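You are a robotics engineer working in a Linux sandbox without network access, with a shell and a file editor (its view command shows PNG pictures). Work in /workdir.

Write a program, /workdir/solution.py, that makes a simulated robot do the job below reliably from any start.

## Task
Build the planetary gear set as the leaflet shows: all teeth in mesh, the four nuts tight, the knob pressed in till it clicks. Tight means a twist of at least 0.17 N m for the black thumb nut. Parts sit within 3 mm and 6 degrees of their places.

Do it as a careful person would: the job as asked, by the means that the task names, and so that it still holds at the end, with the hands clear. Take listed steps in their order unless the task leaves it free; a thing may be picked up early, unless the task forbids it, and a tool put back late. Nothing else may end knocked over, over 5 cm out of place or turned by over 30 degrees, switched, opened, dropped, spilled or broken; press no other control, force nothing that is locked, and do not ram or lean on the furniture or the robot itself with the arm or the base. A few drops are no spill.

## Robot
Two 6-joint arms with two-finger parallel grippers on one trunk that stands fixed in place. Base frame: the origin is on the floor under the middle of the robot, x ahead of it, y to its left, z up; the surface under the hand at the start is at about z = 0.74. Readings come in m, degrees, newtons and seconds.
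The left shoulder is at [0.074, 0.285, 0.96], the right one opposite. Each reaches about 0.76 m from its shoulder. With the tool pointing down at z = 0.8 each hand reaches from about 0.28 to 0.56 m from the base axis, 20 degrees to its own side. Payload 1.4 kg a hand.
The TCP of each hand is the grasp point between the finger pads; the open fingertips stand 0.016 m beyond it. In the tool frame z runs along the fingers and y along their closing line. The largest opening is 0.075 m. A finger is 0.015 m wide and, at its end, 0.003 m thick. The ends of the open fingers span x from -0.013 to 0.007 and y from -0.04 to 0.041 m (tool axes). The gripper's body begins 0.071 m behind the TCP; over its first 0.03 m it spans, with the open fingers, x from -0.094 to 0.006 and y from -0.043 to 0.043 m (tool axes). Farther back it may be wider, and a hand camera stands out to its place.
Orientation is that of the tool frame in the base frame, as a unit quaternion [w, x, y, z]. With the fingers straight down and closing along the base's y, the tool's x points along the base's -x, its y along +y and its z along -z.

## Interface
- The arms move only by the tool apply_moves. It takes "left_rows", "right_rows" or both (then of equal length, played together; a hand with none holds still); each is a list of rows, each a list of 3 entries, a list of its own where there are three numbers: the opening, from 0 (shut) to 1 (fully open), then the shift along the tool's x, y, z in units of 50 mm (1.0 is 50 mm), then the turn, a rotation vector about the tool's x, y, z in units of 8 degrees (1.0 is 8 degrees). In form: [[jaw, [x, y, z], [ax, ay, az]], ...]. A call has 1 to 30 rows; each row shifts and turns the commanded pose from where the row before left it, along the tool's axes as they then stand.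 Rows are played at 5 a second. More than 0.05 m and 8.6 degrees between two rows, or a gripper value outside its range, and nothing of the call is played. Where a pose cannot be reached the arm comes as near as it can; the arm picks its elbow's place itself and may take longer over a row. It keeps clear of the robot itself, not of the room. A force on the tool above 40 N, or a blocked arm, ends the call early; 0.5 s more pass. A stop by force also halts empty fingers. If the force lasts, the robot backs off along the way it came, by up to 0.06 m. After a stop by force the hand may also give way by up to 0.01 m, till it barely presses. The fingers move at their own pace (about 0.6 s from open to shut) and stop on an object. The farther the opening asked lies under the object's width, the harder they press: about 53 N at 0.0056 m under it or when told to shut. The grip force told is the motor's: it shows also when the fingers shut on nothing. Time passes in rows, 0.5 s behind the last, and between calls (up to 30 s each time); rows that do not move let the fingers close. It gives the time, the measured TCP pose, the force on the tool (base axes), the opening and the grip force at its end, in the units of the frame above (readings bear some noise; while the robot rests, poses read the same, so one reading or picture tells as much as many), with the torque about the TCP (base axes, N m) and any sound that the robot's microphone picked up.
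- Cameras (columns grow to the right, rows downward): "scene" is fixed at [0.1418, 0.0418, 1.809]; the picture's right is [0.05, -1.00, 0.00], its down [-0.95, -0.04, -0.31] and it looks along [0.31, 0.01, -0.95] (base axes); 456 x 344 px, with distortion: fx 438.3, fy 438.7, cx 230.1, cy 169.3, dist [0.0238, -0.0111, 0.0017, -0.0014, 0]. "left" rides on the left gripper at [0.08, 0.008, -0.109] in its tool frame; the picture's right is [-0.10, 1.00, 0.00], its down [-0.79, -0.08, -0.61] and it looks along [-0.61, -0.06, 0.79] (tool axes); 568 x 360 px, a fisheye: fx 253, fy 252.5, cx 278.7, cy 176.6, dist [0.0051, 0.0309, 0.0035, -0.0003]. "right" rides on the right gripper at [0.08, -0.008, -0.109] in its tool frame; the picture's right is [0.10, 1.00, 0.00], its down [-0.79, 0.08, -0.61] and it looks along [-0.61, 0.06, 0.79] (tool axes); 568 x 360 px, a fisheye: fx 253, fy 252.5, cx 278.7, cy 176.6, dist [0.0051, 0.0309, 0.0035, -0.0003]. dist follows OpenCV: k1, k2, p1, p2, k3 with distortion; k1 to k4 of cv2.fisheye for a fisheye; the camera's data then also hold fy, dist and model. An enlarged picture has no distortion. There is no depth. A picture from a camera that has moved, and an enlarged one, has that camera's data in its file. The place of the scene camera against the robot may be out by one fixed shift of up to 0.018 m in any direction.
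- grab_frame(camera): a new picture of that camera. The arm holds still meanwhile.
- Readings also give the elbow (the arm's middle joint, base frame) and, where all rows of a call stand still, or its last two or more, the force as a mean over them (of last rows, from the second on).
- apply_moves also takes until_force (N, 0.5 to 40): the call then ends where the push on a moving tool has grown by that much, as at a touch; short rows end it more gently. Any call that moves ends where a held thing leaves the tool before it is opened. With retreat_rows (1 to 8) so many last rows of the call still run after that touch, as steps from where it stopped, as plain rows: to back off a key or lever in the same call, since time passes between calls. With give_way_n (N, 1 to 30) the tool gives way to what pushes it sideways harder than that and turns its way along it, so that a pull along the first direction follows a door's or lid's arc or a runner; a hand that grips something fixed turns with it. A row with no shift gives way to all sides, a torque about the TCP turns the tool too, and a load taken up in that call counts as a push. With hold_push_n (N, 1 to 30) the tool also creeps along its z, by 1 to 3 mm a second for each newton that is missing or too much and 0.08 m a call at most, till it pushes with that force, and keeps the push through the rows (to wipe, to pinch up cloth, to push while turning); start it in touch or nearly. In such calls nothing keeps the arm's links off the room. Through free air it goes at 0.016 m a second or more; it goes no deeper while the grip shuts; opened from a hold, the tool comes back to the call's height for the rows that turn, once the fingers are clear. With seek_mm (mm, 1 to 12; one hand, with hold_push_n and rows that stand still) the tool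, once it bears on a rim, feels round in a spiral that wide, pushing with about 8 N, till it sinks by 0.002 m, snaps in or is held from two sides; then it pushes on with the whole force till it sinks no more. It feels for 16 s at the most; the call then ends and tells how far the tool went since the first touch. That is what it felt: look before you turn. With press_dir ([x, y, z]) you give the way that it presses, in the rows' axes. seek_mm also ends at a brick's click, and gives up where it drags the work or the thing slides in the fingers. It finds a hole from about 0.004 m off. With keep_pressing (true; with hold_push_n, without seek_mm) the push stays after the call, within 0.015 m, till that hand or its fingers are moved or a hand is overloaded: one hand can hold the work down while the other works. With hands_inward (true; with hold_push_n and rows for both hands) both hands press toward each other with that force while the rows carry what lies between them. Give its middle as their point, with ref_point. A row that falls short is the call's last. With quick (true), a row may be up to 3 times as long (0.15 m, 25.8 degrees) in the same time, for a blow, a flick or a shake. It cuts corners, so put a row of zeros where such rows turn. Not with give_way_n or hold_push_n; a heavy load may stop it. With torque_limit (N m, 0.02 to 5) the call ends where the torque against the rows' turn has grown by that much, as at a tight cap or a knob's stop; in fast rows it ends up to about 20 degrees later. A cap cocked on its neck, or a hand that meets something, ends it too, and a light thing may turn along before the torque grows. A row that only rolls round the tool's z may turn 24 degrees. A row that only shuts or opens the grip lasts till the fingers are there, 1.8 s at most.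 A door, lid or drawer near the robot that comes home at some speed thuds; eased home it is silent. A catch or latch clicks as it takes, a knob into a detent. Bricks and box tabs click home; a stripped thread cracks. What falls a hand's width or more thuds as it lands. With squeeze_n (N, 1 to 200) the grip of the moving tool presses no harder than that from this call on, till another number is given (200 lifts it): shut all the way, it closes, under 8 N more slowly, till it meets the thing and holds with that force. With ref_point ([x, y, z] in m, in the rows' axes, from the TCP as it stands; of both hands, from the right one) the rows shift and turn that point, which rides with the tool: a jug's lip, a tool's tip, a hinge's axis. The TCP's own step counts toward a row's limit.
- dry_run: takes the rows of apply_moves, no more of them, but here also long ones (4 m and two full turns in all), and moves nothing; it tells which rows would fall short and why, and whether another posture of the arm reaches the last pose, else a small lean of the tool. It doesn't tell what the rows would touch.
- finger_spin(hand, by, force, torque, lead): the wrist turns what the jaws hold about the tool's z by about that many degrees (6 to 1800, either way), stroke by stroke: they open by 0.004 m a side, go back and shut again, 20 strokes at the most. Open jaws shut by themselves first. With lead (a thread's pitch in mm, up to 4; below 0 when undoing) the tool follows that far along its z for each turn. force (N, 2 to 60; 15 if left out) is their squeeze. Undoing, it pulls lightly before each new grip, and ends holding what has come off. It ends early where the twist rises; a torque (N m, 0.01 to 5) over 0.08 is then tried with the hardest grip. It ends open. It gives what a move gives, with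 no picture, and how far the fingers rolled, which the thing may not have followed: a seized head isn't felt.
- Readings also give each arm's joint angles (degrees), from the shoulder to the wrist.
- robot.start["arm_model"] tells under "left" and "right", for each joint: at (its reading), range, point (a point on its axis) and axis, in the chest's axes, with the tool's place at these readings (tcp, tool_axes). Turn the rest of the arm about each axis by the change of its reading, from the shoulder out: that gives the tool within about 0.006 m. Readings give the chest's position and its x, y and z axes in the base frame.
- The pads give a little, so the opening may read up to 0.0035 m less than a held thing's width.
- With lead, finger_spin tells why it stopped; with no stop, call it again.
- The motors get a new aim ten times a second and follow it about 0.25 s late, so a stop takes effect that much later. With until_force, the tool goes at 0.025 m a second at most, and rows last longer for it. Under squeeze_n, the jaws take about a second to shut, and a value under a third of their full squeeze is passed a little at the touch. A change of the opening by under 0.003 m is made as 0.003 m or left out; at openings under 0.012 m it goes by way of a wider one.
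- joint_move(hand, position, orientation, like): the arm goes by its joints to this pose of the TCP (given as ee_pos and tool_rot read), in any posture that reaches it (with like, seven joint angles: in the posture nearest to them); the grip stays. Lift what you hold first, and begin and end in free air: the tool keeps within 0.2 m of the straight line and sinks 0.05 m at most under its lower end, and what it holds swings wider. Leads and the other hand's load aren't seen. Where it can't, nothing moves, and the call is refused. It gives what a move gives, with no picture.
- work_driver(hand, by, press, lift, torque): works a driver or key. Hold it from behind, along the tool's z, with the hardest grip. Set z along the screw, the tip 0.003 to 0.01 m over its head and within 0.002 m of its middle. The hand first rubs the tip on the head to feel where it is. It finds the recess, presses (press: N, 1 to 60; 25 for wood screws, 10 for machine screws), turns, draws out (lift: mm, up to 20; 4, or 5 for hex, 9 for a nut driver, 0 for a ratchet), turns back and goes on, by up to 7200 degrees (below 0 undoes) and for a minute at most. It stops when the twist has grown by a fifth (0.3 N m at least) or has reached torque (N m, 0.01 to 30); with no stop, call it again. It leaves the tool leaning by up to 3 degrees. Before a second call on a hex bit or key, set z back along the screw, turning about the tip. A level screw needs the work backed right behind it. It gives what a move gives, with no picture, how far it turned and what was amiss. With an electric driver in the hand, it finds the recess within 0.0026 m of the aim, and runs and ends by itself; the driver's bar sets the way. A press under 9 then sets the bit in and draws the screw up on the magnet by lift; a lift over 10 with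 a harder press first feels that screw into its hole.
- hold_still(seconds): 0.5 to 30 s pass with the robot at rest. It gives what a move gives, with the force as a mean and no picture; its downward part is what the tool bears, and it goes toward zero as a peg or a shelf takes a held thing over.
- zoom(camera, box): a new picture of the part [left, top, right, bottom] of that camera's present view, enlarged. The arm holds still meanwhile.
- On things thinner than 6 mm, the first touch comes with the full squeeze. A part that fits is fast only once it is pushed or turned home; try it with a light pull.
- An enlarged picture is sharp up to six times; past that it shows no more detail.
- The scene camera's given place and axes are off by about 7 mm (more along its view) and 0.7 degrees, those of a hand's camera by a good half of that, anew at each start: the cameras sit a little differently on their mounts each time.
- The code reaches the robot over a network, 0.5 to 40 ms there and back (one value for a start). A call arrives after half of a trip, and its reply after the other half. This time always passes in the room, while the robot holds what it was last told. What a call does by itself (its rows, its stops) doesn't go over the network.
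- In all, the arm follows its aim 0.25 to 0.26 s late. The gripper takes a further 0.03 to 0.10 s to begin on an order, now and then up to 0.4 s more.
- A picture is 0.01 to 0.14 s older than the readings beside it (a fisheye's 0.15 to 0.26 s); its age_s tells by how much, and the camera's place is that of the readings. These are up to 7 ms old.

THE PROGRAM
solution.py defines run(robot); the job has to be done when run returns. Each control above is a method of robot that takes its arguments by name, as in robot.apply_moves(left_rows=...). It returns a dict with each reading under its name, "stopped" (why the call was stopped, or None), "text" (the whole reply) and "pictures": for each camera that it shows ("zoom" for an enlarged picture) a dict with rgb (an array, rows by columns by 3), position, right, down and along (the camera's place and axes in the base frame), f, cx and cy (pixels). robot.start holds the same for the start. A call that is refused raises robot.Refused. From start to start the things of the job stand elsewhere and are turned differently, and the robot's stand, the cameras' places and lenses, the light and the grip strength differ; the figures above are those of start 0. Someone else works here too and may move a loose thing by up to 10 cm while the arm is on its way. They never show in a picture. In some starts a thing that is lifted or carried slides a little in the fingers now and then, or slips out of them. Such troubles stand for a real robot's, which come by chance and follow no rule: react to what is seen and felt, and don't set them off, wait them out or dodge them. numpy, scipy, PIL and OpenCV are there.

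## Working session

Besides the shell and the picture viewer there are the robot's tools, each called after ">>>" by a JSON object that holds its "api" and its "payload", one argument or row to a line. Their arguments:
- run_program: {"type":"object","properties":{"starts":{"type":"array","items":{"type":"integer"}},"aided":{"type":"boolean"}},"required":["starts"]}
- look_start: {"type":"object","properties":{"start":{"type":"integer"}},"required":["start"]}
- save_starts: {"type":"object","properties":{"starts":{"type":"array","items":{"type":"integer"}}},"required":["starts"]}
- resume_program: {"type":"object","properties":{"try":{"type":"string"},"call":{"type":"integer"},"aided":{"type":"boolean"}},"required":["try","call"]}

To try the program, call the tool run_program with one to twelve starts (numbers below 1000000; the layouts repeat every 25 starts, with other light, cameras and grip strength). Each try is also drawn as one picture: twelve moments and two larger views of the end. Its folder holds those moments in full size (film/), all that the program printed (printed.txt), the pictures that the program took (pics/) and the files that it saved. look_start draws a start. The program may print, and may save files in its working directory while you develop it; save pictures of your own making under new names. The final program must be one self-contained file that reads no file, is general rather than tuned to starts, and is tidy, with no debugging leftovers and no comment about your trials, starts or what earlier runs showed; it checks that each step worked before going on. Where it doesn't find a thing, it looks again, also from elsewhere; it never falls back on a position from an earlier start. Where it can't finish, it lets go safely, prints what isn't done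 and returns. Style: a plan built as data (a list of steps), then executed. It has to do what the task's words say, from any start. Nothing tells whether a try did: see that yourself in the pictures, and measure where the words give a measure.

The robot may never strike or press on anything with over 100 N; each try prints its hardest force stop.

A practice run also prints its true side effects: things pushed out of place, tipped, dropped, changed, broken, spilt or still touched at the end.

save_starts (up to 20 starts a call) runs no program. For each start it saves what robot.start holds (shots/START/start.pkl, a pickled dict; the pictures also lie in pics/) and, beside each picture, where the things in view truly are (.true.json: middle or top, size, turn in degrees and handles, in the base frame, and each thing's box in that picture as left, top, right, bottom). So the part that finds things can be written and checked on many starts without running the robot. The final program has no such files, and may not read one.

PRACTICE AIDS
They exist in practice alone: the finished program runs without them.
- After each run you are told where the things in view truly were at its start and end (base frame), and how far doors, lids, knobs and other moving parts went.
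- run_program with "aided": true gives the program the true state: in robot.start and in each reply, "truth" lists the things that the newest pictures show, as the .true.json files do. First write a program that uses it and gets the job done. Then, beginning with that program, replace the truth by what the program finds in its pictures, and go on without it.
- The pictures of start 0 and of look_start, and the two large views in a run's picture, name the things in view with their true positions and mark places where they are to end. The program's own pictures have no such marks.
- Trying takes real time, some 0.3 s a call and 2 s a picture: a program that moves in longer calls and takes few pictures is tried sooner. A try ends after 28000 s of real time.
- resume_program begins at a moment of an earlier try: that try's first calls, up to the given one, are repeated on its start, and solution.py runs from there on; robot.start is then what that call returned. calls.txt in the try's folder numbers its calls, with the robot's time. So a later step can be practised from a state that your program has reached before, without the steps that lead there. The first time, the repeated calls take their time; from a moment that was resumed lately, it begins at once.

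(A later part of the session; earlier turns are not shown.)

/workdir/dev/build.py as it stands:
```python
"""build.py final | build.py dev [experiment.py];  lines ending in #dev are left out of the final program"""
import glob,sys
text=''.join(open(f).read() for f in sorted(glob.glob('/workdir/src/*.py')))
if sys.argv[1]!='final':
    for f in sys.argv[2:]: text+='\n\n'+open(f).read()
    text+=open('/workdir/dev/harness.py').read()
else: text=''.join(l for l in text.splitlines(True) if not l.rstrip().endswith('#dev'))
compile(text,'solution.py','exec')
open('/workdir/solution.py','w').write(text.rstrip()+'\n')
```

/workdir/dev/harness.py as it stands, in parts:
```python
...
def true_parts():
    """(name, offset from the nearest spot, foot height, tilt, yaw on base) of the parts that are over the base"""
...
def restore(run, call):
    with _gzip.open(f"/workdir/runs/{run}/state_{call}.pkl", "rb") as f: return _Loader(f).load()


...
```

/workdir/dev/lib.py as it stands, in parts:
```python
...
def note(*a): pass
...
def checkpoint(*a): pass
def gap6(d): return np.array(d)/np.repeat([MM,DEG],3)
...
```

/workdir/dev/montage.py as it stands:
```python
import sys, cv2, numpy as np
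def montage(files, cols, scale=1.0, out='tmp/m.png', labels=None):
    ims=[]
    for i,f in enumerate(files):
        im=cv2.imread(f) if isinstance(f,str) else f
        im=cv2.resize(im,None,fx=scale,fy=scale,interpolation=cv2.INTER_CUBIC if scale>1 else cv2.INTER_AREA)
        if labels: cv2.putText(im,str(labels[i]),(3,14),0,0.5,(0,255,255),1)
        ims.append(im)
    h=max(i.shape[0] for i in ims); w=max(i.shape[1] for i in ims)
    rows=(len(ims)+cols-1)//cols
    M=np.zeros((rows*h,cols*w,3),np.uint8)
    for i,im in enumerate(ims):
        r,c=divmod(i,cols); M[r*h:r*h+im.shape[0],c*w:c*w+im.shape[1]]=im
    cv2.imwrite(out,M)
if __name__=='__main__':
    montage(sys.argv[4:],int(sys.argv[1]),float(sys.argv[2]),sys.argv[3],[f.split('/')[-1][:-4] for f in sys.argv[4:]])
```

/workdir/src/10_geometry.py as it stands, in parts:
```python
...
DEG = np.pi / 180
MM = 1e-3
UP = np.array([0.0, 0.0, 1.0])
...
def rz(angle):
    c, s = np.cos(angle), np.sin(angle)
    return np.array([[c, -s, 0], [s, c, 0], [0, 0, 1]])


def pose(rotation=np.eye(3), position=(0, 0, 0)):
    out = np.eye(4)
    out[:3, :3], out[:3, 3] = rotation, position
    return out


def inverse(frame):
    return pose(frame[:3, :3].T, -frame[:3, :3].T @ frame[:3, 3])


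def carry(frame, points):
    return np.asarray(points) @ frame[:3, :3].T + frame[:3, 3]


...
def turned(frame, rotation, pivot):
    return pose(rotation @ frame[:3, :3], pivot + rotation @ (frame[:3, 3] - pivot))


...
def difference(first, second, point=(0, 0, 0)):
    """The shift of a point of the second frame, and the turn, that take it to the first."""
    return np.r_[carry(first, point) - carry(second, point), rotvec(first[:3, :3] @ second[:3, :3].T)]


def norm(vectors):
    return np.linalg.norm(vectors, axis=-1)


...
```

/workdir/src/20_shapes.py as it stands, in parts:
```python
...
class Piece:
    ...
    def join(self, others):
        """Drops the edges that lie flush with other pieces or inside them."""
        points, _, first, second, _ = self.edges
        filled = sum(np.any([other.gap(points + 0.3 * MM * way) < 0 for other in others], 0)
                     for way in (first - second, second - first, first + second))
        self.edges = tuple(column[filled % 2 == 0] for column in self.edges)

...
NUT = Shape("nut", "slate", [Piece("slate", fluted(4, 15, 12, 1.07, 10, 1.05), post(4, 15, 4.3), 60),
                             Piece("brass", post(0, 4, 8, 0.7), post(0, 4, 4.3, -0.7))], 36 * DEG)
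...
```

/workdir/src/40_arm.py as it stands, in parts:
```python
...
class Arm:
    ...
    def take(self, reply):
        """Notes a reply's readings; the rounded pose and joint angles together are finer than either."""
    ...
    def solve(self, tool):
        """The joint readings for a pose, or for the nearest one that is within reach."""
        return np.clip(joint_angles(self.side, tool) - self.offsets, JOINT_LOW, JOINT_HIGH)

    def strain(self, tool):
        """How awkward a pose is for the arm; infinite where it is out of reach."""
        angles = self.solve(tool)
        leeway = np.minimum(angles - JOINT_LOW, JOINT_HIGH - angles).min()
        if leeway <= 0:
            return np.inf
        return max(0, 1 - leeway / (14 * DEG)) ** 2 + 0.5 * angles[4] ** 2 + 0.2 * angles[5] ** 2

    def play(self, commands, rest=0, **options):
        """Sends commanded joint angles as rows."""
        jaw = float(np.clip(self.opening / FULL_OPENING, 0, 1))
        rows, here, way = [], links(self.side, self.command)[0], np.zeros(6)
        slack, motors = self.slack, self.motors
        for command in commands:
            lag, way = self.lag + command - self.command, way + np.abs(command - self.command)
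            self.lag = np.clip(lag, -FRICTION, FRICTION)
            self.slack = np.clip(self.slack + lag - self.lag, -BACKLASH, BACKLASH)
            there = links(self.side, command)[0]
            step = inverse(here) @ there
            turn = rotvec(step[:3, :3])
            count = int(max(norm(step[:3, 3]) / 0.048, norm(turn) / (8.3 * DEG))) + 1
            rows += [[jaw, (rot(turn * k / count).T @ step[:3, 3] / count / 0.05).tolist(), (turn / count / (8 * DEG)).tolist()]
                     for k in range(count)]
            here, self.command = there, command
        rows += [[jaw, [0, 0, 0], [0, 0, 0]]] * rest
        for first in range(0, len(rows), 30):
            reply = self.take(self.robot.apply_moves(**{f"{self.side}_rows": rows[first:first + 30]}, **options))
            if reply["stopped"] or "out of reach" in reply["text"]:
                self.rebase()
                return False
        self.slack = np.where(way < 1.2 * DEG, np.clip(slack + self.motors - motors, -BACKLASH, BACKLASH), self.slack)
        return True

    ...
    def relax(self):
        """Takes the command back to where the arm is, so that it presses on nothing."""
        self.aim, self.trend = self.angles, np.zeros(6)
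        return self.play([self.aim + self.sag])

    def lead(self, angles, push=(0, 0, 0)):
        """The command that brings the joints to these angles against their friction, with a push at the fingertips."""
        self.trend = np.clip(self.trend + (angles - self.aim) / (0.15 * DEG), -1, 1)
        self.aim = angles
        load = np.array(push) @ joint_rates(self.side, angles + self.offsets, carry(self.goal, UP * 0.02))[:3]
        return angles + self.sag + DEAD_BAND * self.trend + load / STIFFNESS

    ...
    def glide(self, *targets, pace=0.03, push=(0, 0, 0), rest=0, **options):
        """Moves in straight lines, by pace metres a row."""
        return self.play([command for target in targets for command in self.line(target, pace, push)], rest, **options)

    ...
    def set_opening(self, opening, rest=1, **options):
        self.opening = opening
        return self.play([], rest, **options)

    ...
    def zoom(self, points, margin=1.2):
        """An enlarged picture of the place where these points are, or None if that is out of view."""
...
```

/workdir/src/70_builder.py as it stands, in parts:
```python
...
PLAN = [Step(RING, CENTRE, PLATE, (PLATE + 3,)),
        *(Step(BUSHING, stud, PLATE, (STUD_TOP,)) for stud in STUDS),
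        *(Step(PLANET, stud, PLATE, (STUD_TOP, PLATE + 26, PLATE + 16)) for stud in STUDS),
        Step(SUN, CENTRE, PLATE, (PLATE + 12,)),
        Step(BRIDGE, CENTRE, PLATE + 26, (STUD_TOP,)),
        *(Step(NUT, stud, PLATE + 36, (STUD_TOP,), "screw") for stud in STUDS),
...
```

>>> {"api": "resume_program", "payload": {
  "try": "runs/024_start0",
  "call": 418,
  "aided": true
}}

```text
start 0: the program ran to its end; ended at 912 s after 9 calls; force stops 0; side effects: none; picture: runs/025_start0/film.png
truly, at the start (base frame, m): gear base middle [0.513, -0.01, 0.769], turned -9.0 degrees; ring gear middle [0.421, 0.398, 0.754], turned -142.0 degrees; sun gear middle [0.508, 0.169, 0.758], turned 133.0 degrees; cross bridge middle [0.527, 0.249, 0.751], turned 91.0 degrees; brass bushing middle [0.497, -0.128, 0.759], turned 106.0 degrees; planet gear middle [0.555, -0.162, 0.758], turned -90.0 degrees; brass bushing middle [0.598, -0.144, 0.753], turned 33.0 degrees; planet gear middle [0.582, -0.223, 0.758], turned -21.0 degrees; brass bushing middle [0.524, -0.392, 0.759], turned -174.0 degrees; planet gear middle [0.586, -0.298, 0.758], turned -154.0 degrees; brass bushing middle [0.479, -0.219, 0.759], turned 120.0 degrees; planet gear middle [0.569, -0.369, 0.758], turned 11.0 degrees; black thumb nut middle [0.459, -0.157, 0.753], turned 65.0 degrees; black thumb nut middle [0.444, -0.276, 0.753], turned 93.0 degrees; black thumb nut middle [0.497, -0.271, 0.753], turned -51.0 degrees; black thumb nut middle [0.481, -0.429, 0.75], turned 123.0 degrees
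truly, at the end (base frame, m): gear base middle [0.321, -0.003, 0.769], turned -57.0 degrees; ring gear middle [0.321, -0.003, 0.762], turned 156.0 degrees; sun gear middle [0.321, -0.004, 0.766], turned 54.0 degrees; cross bridge middle [0.32, -0.004, 0.785], turned 123.0 degrees; brass bushing middle [0.286, 0.004, 0.767], turned 78.0 degrees; planet gear middle [0.328, 0.032, 0.766], turned -64.0 degrees; brass bushing middle [0.356, -0.011, 0.767], turned 83.0 degrees; planet gear middle [0.313, -0.038, 0.766], turned 58.0 degrees; brass bushing middle [0.313, -0.038, 0.767], turned -74.0 degrees; planet gear middle [0.356, -0.011, 0.766], turned -2.0 degrees; brass bushing middle [0.328, 0.032, 0.767], turned -164.0 degrees; planet gear middle [0.286, 0.004, 0.766], turned 146.0 degrees; black thumb nut middle [0.453, -0.165, 0.753], turned 67.0 degrees; black thumb nut middle [0.328, 0.032, 0.797], turned 158.0 degrees; black thumb nut middle [0.494, -0.279, 0.753], turned -49.0 degrees; black thumb nut middle [0.483, -0.438, 0.75], turned 117.0 degrees
sink False 58.08363712591886 4) pl(-0,0,z14) nu(0,0,z57,t6) TRUE [0.5 0.2] foot 57 tilt 6
spin 749.4 50.6 [ 0.3021  3.0008  0.6399 -1.5766  0.3148  3.7357] None fingers rolled: 720.0 | strokes: 6 [-0.03, 0.03, 0.05] [-1.1, -0.2, -0.1] 0.0554
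TRUE [-0.5 0.2] foot 55 tilt 0 [('nut', array([-0.5152,  0.2133]), 55, 0, 215)]
spin 812.7 48.8 [  1.4848   1.319   -1.1769  -1.1934   0.7019 -68.3602] None fingers rolled: 643.0 | strokes: 6 [0.01, 0.02, 0.04] [0.7, 1.5, 0.7] 0.0557
TRUE [-0.1 0.3] foot 53 tilt 0 [('nut', array([-0.1309,  0.3386]), 53, 0, -56)]
spin 874.3 54.4 [   2.9779   -0.3531    4.4271   -2.5506    0.411  -108.1481] None fingers rolled: 570.0 | strokes: 8 [-0.02, -0.02, 0.03] [1.4, -0.1, 0.3] 0.0358
TRUE [0.5 0.2] foot 51 tilt 0 [('nut', array([0.4848, 0.2133]), 51, 0, 113)]
spin 912.0 55.2 [ 3.4079  0.7851  5.173  -0.9384  0.3978 -9.3132] the twist at the wrist rose to the torque asked for fingers rolled: 253.0 | strokes: 4 | stopped: the twist at the wrist rose to the torque asked for [0.01, -0.01, -0.03] [0.3, -0.1, -0.4] 0.0364
TRUE [0.5 0.2] foot 50 tilt 0 [('nut', array([0.4848, 0.2133]), 50, 0, 215)]
calls 10 wall 923 cpu 1
```

```bash
cd /workdir
tail -10 runs/025_start0/calls.txt; ls -l --time-style=full-iso runs/025_start0/pics | cut -c30-120 | grep png; python dev/montage.py 4 0.6 tmp/m.png $(ls runs/025_start0/pics/*.png | tail -4)
```

```text
418 682.5 s zoom
419 685.3 s apply_moves
420 749.4 s finger_spin
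421 749.4 s zoom
422 812.7 s finger_spin
423 812.7 s zoom
424 874.3 s finger_spin
425 874.3 s zoom
426 912.0 s finger_spin
427 912.0 s zoom
47 1970-01-01 00:00:00.000000000 +0000 467_zoom.png
45 1970-01-01 00:00:00.000000000 +0000 471_zoom.png
58 1970-01-01 00:00:00.000000000 +0000 474_zoom.png
38 1970-01-01 00:00:00.000000000 +0000 477_zoom.png
58 1970-01-01 00:00:00.000000000 +0000 479_zoom.png
```

View /workdir/tmp/m.png

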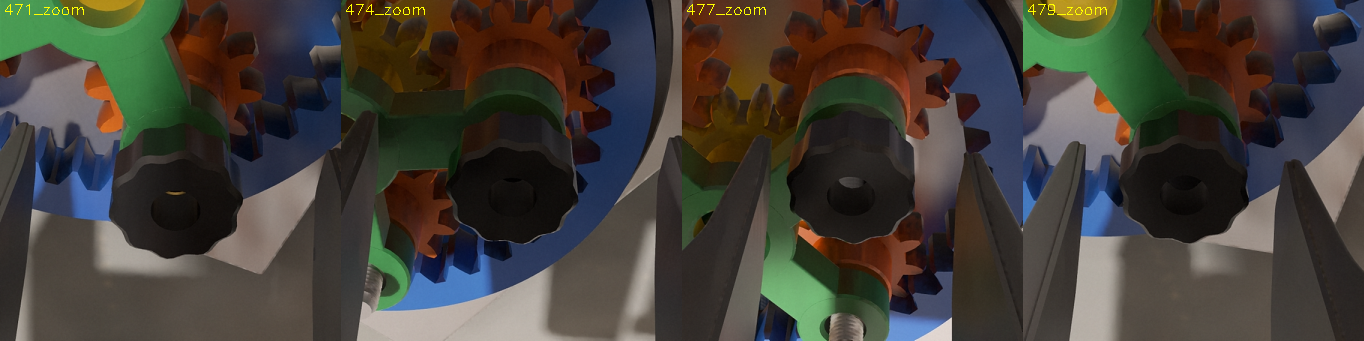

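```bash
cd /workdir && python - <<'EOF'
p='src/40_arm.py'; s=open(p).read()
s=s.replace('''            count = int(max(norm(step[:3, 3]) / 0.048, norm(turn) / (8.3 * DEG))) + 1
''','''            count = int(max(norm(step[:3, 3]) / 0.048, norm(turn) / (8.3 * DEG)) / (3 if options.get("quick") else 1)) + 1
''')
open(p,'w').write(s)
EOF
cat > exp/e6.py <<'EOF'
def extra(r): return " | ".join(l for l in r['text'].split('\n') if not l.startswith(('t:','left_','right_','chest','truth')) and 'joints allow' not in l)[:200]
def experiment(robot):
    b = restore("024_start0", 41)
    arm, seat, opening = b.last
    step = PLAN[11]
    grip = inverse(arm.held.frame)
    t0 = _time.time()
    def h(): return (arm.tool @ arm.held.frame - seat)[2, 3] / MM + step.seat
    def tool(turn, level): return seat @ pose(rz(turn * DEG), UP * (level - step.seat) * MM) @ grip
    def show(tag, truth=False):
        r = arm.reply
        if truth: arm.zoom(carry(seat, NUT.points), 2.5)
        note(tag, "t", r["t"], "wall", round(_time.time() - t0), "h", h(), gap6(difference(arm.tool @ arm.held.frame, seat)), "lag6", (arm.command - arm.motors)[5] / DEG, r[arm.side + "_torque"], r[arm.side + "_contact_force"], arm.width / MM, r["stopped"], extra(r), [t[1:] for t in true_parts() if t[0] == "nut"] if truth else "")
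    turns = [t for t in range(-180, 180, 5) if abs(arm.solve(tool(t, 58))[5]) < 98 * DEG and arm.strain(tool(t, 58)) < np.inf]
    hi, lo = max(turns), min(turns)
    note("range", lo, hi)
    def sweep(a, c, la, lc, pace, push=(0, 0, 0), **kw):
        n = int(abs(a - c) / pace) + 1
        return arm.play([arm.lead(arm.solve(tool(t, l)), push) for t, l in zip(np.linspace(a, c, n + 1)[1:], np.linspace(la, lc, n + 1)[1:])], **kw)
    arm.glide(tool(0, 57), pace=0.001, push=(0, 0, -1), rest=1); show("down", True)
    sweep(0, hi, 57, 57, 8, (0, 0, -1.5)); show("back", True)
    sweep(hi, lo, 57, 56.5, 8, (0, 0, -1.5)); show("first", True)
    arm.glide(tool(lo, 57), pace=0.001, push=(0, 0, 3), rest=1); show("pull", True)
    arm.glide(tool(lo, 57), pace=0.001, rest=1); show("eased")
    level = 56.8
    for k in range(16):
        arm.set_opening(0.034); 
        sweep(lo, hi, level, level, 22, quick=True); show("returned")
        arm.set_opening(0)
        new = level - (hi - lo) / 360 * 1.25
        fast = new > 50.9
        ok = sweep(hi, lo, level, new, 20 if fast else 6, torque_limit=0.25, **({"quick": True} if fast else {})); show(f"stroke {k} {new:.1f}", k % 4 == 0 or not ok)
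        level = new
        if not ok: break
    arm.take(robot.hold_still(seconds=1)); show("still", True)
    b.last = arm, seat, opening
    checkpoint(b)
EOF
python dev/build.py dev exp/e6.py
```

```text
(no output)
```

>>> {"api": "resume_program", "payload": {
  "try": "runs/024_start0",
  "call": 418,
  "aided": true
}}

```text
start 0: the program ran to its end; ended at 780 s after 56 calls; force stops 0; side effects: gears nut1 is still touched; picture: runs/026_start0/film.png
truly, at the start (base frame, m): gear base middle [0.513, -0.01, 0.769], turned -9.0 degrees; ring gear middle [0.421, 0.398, 0.754], turned -142.0 degrees; sun gear middle [0.508, 0.169, 0.758], turned 133.0 degrees; cross bridge middle [0.527, 0.249, 0.751], turned 91.0 degrees; brass bushing middle [0.497, -0.128, 0.759], turned 106.0 degrees; planet gear middle [0.555, -0.162, 0.758], turned -90.0 degrees; brass bushing middle [0.598, -0.144, 0.753], turned 33.0 degrees; planet gear middle [0.582, -0.223, 0.758], turned -21.0 degrees; brass bushing middle [0.524, -0.392, 0.759], turned -174.0 degrees; planet gear middle [0.586, -0.298, 0.758], turned -154.0 degrees; brass bushing middle [0.479, -0.219, 0.759], turned 120.0 degrees; planet gear middle [0.569, -0.369, 0.758], turned 11.0 degrees; black thumb nut middle [0.459, -0.157, 0.753], turned 65.0 degrees; black thumb nut middle [0.444, -0.276, 0.753], turned 93.0 degrees; black thumb nut middle [0.497, -0.271, 0.753], turned -51.0 degrees; black thumb nut middle [0.481, -0.429, 0.75], turned 123.0 degrees
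truly, at the end (base frame, m): gear base middle [0.321, -0.003, 0.769], turned -56.0 degrees; ring gear middle [0.321, -0.004, 0.762], turned 157.0 degrees; sun gear middle [0.322, -0.003, 0.766], turned 56.0 degrees; cross bridge middle [0.322, -0.003, 0.785], turned 123.0 degrees; planet gear middle [0.328, 0.031, 0.766], turned -62.0 degrees; planet gear middle [0.315, -0.039, 0.766], turned 57.0 degrees; brass bushing middle [0.315, -0.039, 0.767], turned -74.0 degrees; planet gear middle [0.357, -0.011, 0.766], turned -3.0 degrees; brass bushing middle [0.328, 0.032, 0.767], turned -163.0 degrees; planet gear middle [0.286, 0.003, 0.766], turned 149.0 degrees; black thumb nut middle [0.453, -0.165, 0.753], turned 67.0 degrees; black thumb nut middle [0.328, 0.032, 0.797], turned 171.0 degrees; black thumb nut middle [0.494, -0.279, 0.753], turned -49.0 degrees; black thumb nut middle [0.483, -0.438, 0.75], turned 117.0 degrees; drive knob middle [0.425, 0.221, 0.758], turned 0.0 degrees; ring gear board middle [0.487, 0.304, 0.748], turned -87.0 degrees
calls 57 wall 299 cpu 1
```

```bash
cd /workdir; cut -c1-260 runs/026_start0/notes.txt
```

```text
0 range -100 100
2 down t 684.70 wall 9 h 58.37 [0.3 0.9 8.4 0.0 -0.0 -0.1] lag6 -0.02 [-0.02, -0.15, -0.01] [0.1, 0.2, 2.7] 21.80 None  [(array([0.4848, 0.2133]), 57, 0, 208)]
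4 back t 688.00 wall 22 h 59.08 [-1.6 1.3 9.1 1.7 -0.6 96.4] lag6 -4.00 [-0.11, -0.01, -0.66] [0.6, 2.4, 2.2] 22.10 None  [(array([-0.1309, -0.6614]), 57, 0, 211)]
6 first t 694.00 wall 46 h 57.19 [0.7 -1.5 7.2 -1.0 0.3 -99.4] lag6 0.82 [0.12, -0.06, 0.05] [0.1, 0.0, 1.3] 21.80 None  [(array([-0.1309, -0.6614]), 57, 0, 17)]
8 pull t 695.00 wall 51 h 57.41 [0.9 -1.3 7.4 -1.1 0.3 -99.7] lag6 0.51 [0.34, -0.23, -0.04] [-1.5, -2.0, -3.8] 21.80 None  [(array([-0.1309, -0.6614]), 57, 0, 17)]
9 eased t 695.90 wall 54 h 57.10 [0.8 -1.3 7.1 -1.1 0.3 -99.7] lag6 0.53 [0.22, -0.15, -0.02] [1.0, 0.2, -0.3] 21.80 None  
11 returned t 699.30 wall 58 h 56.28 [1.8 0.9 6.3 0.8 -0.4 100.1] lag6 -0.17 [-0.02, 0.0, -0.01] [0.6, 0.7, -0.3] 33.90 None  
14 stroke 0 56.1 t 702.90 wall 73 h 54.53 [-0.4 -0.1 4.5 -1.2 0.7 -99.6] lag6 0.52 [0.1, -0.05, 0.02] [-1.0, -0.3, 0.3] 22.10 None  [(array([-0.1309,  0.3386]), 56, 0, 176)]
16 returned t 706.20 wall 77 h 55.40 [-0.6 0.4 5.4 0.7 -0.3 100.1] lag6 -0.46 [0.0, -0.09, -0.03] [-0.7, -0.4, 0.6] 34.20 None  
18 stroke 1 55.4 t 709.80 wall 91 h 54.08 [-0.1 0.1 4.1 -1.1 0.6 -99.6] lag6 0.51 [0.42, -0.3, 0.02] [-0.6, -0.7, -0.8] 22.40 None  
20 returned t 713.20 wall 95 h 54.73 [0.4 1.5 4.7 0.7 -0.8 100.1] lag6 -0.46 [-0.02, 0.01, -0.03] [1.4, 2.1, 0.0] 34.20 None  
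22 stroke 2 54.7 t 716.80 wall 110 h 52.88 [0.3 -0.2 2.9 -1.0 0.6 -99.7] lag6 0.43 [0.16, -0.14, 0.0] [0.3, 1.0, 0.0] 22.10 None  
24 returned t 720.20 wall 113 h 54.06 [1.1 1.7 4.1 0.8 -0.7 100.1] lag6 -0.36 [-0.01, 0.05, -0.01] [0.9, 1.9, -0.2] 33.90 None  
26 stroke 3 54.0 t 723.90 wall 127 h 52.30 [-0.0 0.3 2.3 -1.1 0.4 -99.5] lag6 0.52 [0.37, -0.37, 0.04] [-1.7, -0.6, 0.1] 22.10 None  
28 returned t 727.30 wall 131 h 53.67 [0.4 1.2 3.7 0.6 -0.6 100.0] lag6 -0.58 [0.01, 0.02, -0.02] [2.4, 1.9, -0.6] 34.20 None  
31 stroke 4 53.3 t 730.90 wall 145 h 51.32 [0.3 -0.1 1.3 -0.9 0.6 -99.6] lag6 0.52 [0.23, -0.18, 0.01] [0.0, 0.5, -1.7] 22.40 None  [(array([-0.1309,  0.3386]), 53, 0, 97)]
33 returned t 734.50 wall 149 h 52.68 [0.4 1.0 2.7 0.9 -0.5 100.2] lag6 -0.25 [-0.03, 0.01, 0.03] [1.7, 2.0, -0.1] 34.20 None  
35 stroke 5 52.6 t 738.10 wall 163 h 51.43 [0.5 -0.1 1.4 -1.0 0.8 -99.6] lag6 0.62 [0.1, -0.15, 0.0] [0.8, 1.4, 0.6] 22.10 None  
37 returned t 741.80 wall 166 h 52.28 [0.1 0.8 2.3 0.9 -0.5 100.3] lag6 -0.17 [-0.02, -0.04, -0.01] [1.1, 2.6, -0.7] 33.90 None  
39 stroke 6 51.9 t 745.40 wall 179 h 50.57 [-0.1 -0.0 0.6 -0.9 0.4 -99.7] lag6 0.35 [0.3, -0.2, 0.05] [-0.7, 0.6, -0.1] 22.10 None  
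41 returned t 748.80 wall 182 h 51.11 [0.3 0.8 1.1 0.5 -0.6 100.1] lag6 -0.46 [0.02, -0.02, -0.01] [1.1, 1.5, -1.1] 34.20 None  
43 stroke 7 51.2 t 752.40 wall 197 h 49.85 [0.1 0.2 -0.2 -0.7 0.7 -99.4] lag6 0.74 [0.17, -0.17, 0.04] [0.1, 0.4, 0.0] 22.40 None  
45 returned t 755.80 wall 200 h 51.05 [0.0 -0.2 1.0 0.6 -0.4 100.3] lag6 -0.26 [0.01, 0.01, -0.04] [0.2, 0.9, -0.1] 34.20 None  
49 stroke 8 50.6 t 767.00 wall 253 h 49.45 [0.2 0.2 -0.6 -0.7 0.4 -99.3] lag6 0.72 [0.07, -0.19, 0.01] [0.8, 2.1, 0.4] 21.80 None  [(array([-0.1309,  0.3386]), 50, 0, 19)]
51 returned t 770.50 wall 257 h 50.37 [-0.6 1.1 0.4 0.7 -0.5 100.5] lag6 -0.16 [0.04, 0.0, 0.0] [1.2, 2.7, -0.3] 33.90 None  
54 stroke 9 49.9 t 778.20 wall 291 h 48.34 [1.3 0.3 -1.7 0.0 -0.4 -50.3] lag6 -0.29 [-0.29, 0.05, 0.01] [0.0, -0.5, 0.2] 22.10 stopped in row 27 (right hand): the torque grew by the amount asked; the commanded pose is now the measured one stopped in row 27 (ri
56 still t 779.70 wall 299 h 48.34 [1.5 0.4 -1.7 0.0 -0.4 -50.3] lag6 -0.29 [-0.14, 0.03, 0.06] [-1.3, 0.4, 0.1] 22.10 None  [(array([-0.1309,  0.3386]), 50, 0, 227)]
56 CHECKPOINT 11 built ri(0,1,z14) su(-1,0,z14) br(-1,0,z40) bu(-0,-0,z14,t1) pl(-0,1,z14) bu(0,0,z14) pl(-1,1,z14) bu(-1,1,z14) pl(-1,1,z14) bu(-0,0,z14) pl(-0,1,z14) nu(-0,0,z50)
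```

```bash
cd /workdir
cat > exp/e6.py <<'EOF'
def extra(r): return " | ".join(l for l in r['text'].split('\n') if not l.startswith(('t:','left_','right_','chest','truth')) and 'joints allow' not in l)[:200]
def experiment(robot):
    b = restore("026_start0", 56)
    arm, seat, opening = b.last
    step = PLAN[11]
    def show(tag, truth=False):
        r = arm.reply
        if truth: arm.zoom(carry(seat, NUT.points), 2.5)
        note(tag, "t", r["t"], gap6(difference(arm.tool @ arm.held.frame, seat)), "lag6", (arm.command - arm.motors)[5] / DEG, r[arm.side + "_torque"], arm.width / MM, extra(r), [(t[2], t[4]) for t in true_parts() if t[0] == "nut"] if truth else "")
    start, point = arm.tool, carry(arm.tool, arm.held.frame[:3, 3])
    for turn in (1, 2, 3, 4, 6, 8, 10, 13, 16, 19):
        arm.glide(turned(start, rz(-turn * DEG), point), pace=0.005, rest=1); show(f"turn {turn}", True)
        if abs(arm.reply[arm.side + "_torque"][2]) > 0.5: break
    arm.relax(); show("relaxed", True)
    arm.set_opening(0.036, 2); show("open", True)
EOF
python dev/build.py dev exp/e6.py; tail -1 runs/026_start0/calls.txt
```

```text
474 779.7 s zoom
```

>>> {"api": "resume_program", "payload": {
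  "try": "runs/026_start0",
  "call": 474,
  "aided": true
}}

```text
start 0: the program ran to its end; ended at 793 s after 24 calls; force stops 0; side effects: none; picture: runs/027_start0/film.png
truly, at the start (base frame, m): gear base middle [0.513, -0.01, 0.769], turned -9.0 degrees; ring gear middle [0.421, 0.398, 0.754], turned -142.0 degrees; sun gear middle [0.508, 0.169, 0.758], turned 133.0 degrees; cross bridge middle [0.527, 0.249, 0.751], turned 91.0 degrees; brass bushing middle [0.497, -0.128, 0.759], turned 106.0 degrees; planet gear middle [0.555, -0.162, 0.758], turned -90.0 degrees; brass bushing middle [0.598, -0.144, 0.753], turned 33.0 degrees; planet gear middle [0.582, -0.223, 0.758], turned -21.0 degrees; brass bushing middle [0.524, -0.392, 0.759], turned -174.0 degrees; planet gear middle [0.586, -0.298, 0.758], turned -154.0 degrees; brass bushing middle [0.479, -0.219, 0.759], turned 120.0 degrees; planet gear middle [0.569, -0.369, 0.758], turned 11.0 degrees; black thumb nut middle [0.459, -0.157, 0.753], turned 65.0 degrees; black thumb nut middle [0.444, -0.276, 0.753], turned 93.0 degrees; black thumb nut middle [0.497, -0.271, 0.753], turned -51.0 degrees; black thumb nut middle [0.481, -0.429, 0.75], turned 123.0 degrees
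truly, at the end (base frame, m): gear base middle [0.321, -0.003, 0.769], turned -56.0 degrees; ring gear middle [0.321, -0.004, 0.762], turned 157.0 degrees; sun gear middle [0.322, -0.003, 0.766], turned 55.0 degrees; cross bridge middle [0.321, -0.003, 0.785], turned 123.0 degrees; planet gear middle [0.328, 0.031, 0.766], turned -62.0 degrees; planet gear middle [0.315, -0.039, 0.766], turned 57.0 degrees; planet gear middle [0.357, -0.011, 0.766], turned -3.0 degrees; planet gear middle [0.286, 0.004, 0.766], turned 149.0 degrees; black thumb nut middle [0.453, -0.165, 0.753], turned 67.0 degrees; black thumb nut middle [0.328, 0.032, 0.797], turned 158.0 degrees; black thumb nut middle [0.494, -0.279, 0.753], turned -49.0 degrees; black thumb nut middle [0.483, -0.438, 0.75], turned 117.0 degrees; drive knob middle [0.425, 0.221, 0.758], turned 0.0 degrees; ring gear board middle [0.487, 0.304, 0.748], turned -87.0 degrees; planet gear board middle [0.49, -0.281, 0.747], turned -87.0 degrees; gear set leaflet middle [0.746, 0.042, 0.873], turned -83.0 degrees
calls 25 wall 63 cpu 0
```

```bash
cd /workdir; cut -c1-200 runs/027_start0/notes.txt
```

```text
2 turn 1 t 780.70 [2.2 0.2 -1.6 0.1 -0.6 -50.5] lag6 0.93 [0.03, 0.03, 0.11] 22.10  [(50, 227)]
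4 turn 2 t 781.60 [2.5 -0.1 -1.3 0.0 -0.6 -50.9] lag6 1.56 [0.04, -0.03, 0.11] 22.10  [(50, 227)]
6 turn 3 t 782.60 [2.4 -0.0 -1.2 -0.0 -0.5 -51.8] lag6 1.64 [0.11, -0.13, 0.2] 22.10  [(50, 226)]
8 turn 4 t 783.50 [2.5 -0.1 -1.2 -0.1 -0.5 -52.5] lag6 1.98 [0.14, -0.08, 0.21] 22.10  [(50, 226)]
10 turn 6 t 784.60 [2.3 0.0 -1.2 0.1 -0.6 -54.2] lag6 2.19 [0.11, -0.01, 0.19] 22.10  [(50, 224)]
12 turn 8 t 785.80 [2.2 0.1 -1.2 0.1 -0.6 -55.9] lag6 2.48 [-0.09, 0.12, 0.29] 22.10  [(50, 222)]
14 turn 10 t 786.90 [2.3 0.0 -1.2 0.0 -0.7 -57.7] lag6 2.67 [-0.22, 0.11, 0.36] 22.10  [(50, 221)]
16 turn 13 t 788.30 [2.5 -0.3 -1.2 -0.1 -0.8 -60.4] lag6 2.96 [0.35, -0.17, 0.32] 22.10  [(50, 218)]
18 turn 16 t 789.60 [2.3 -0.3 -1.3 -0.1 -0.9 -63.3] lag6 2.94 [0.12, -0.03, 0.34] 22.10  [(50, 216)]
20 turn 19 t 791.00 [2.2 -0.3 -1.4 0.2 -1.1 -66.3] lag6 2.93 [-0.1, 0.09, 0.41] 22.40  [(50, 214)]
22 relaxed t 791.70 [2.1 -0.4 -2.0 0.2 -1.0 -66.4] lag6 -0.19 [-0.3, 0.16, 0.04] 22.40  [(50, 214)]
24 open t 792.80 [2.1 -0.4 -1.8 0.2 -1.0 -66.4] lag6 -0.28 [-0.02, 0.01, -0.01] 36.40  [(50, 214)]
```

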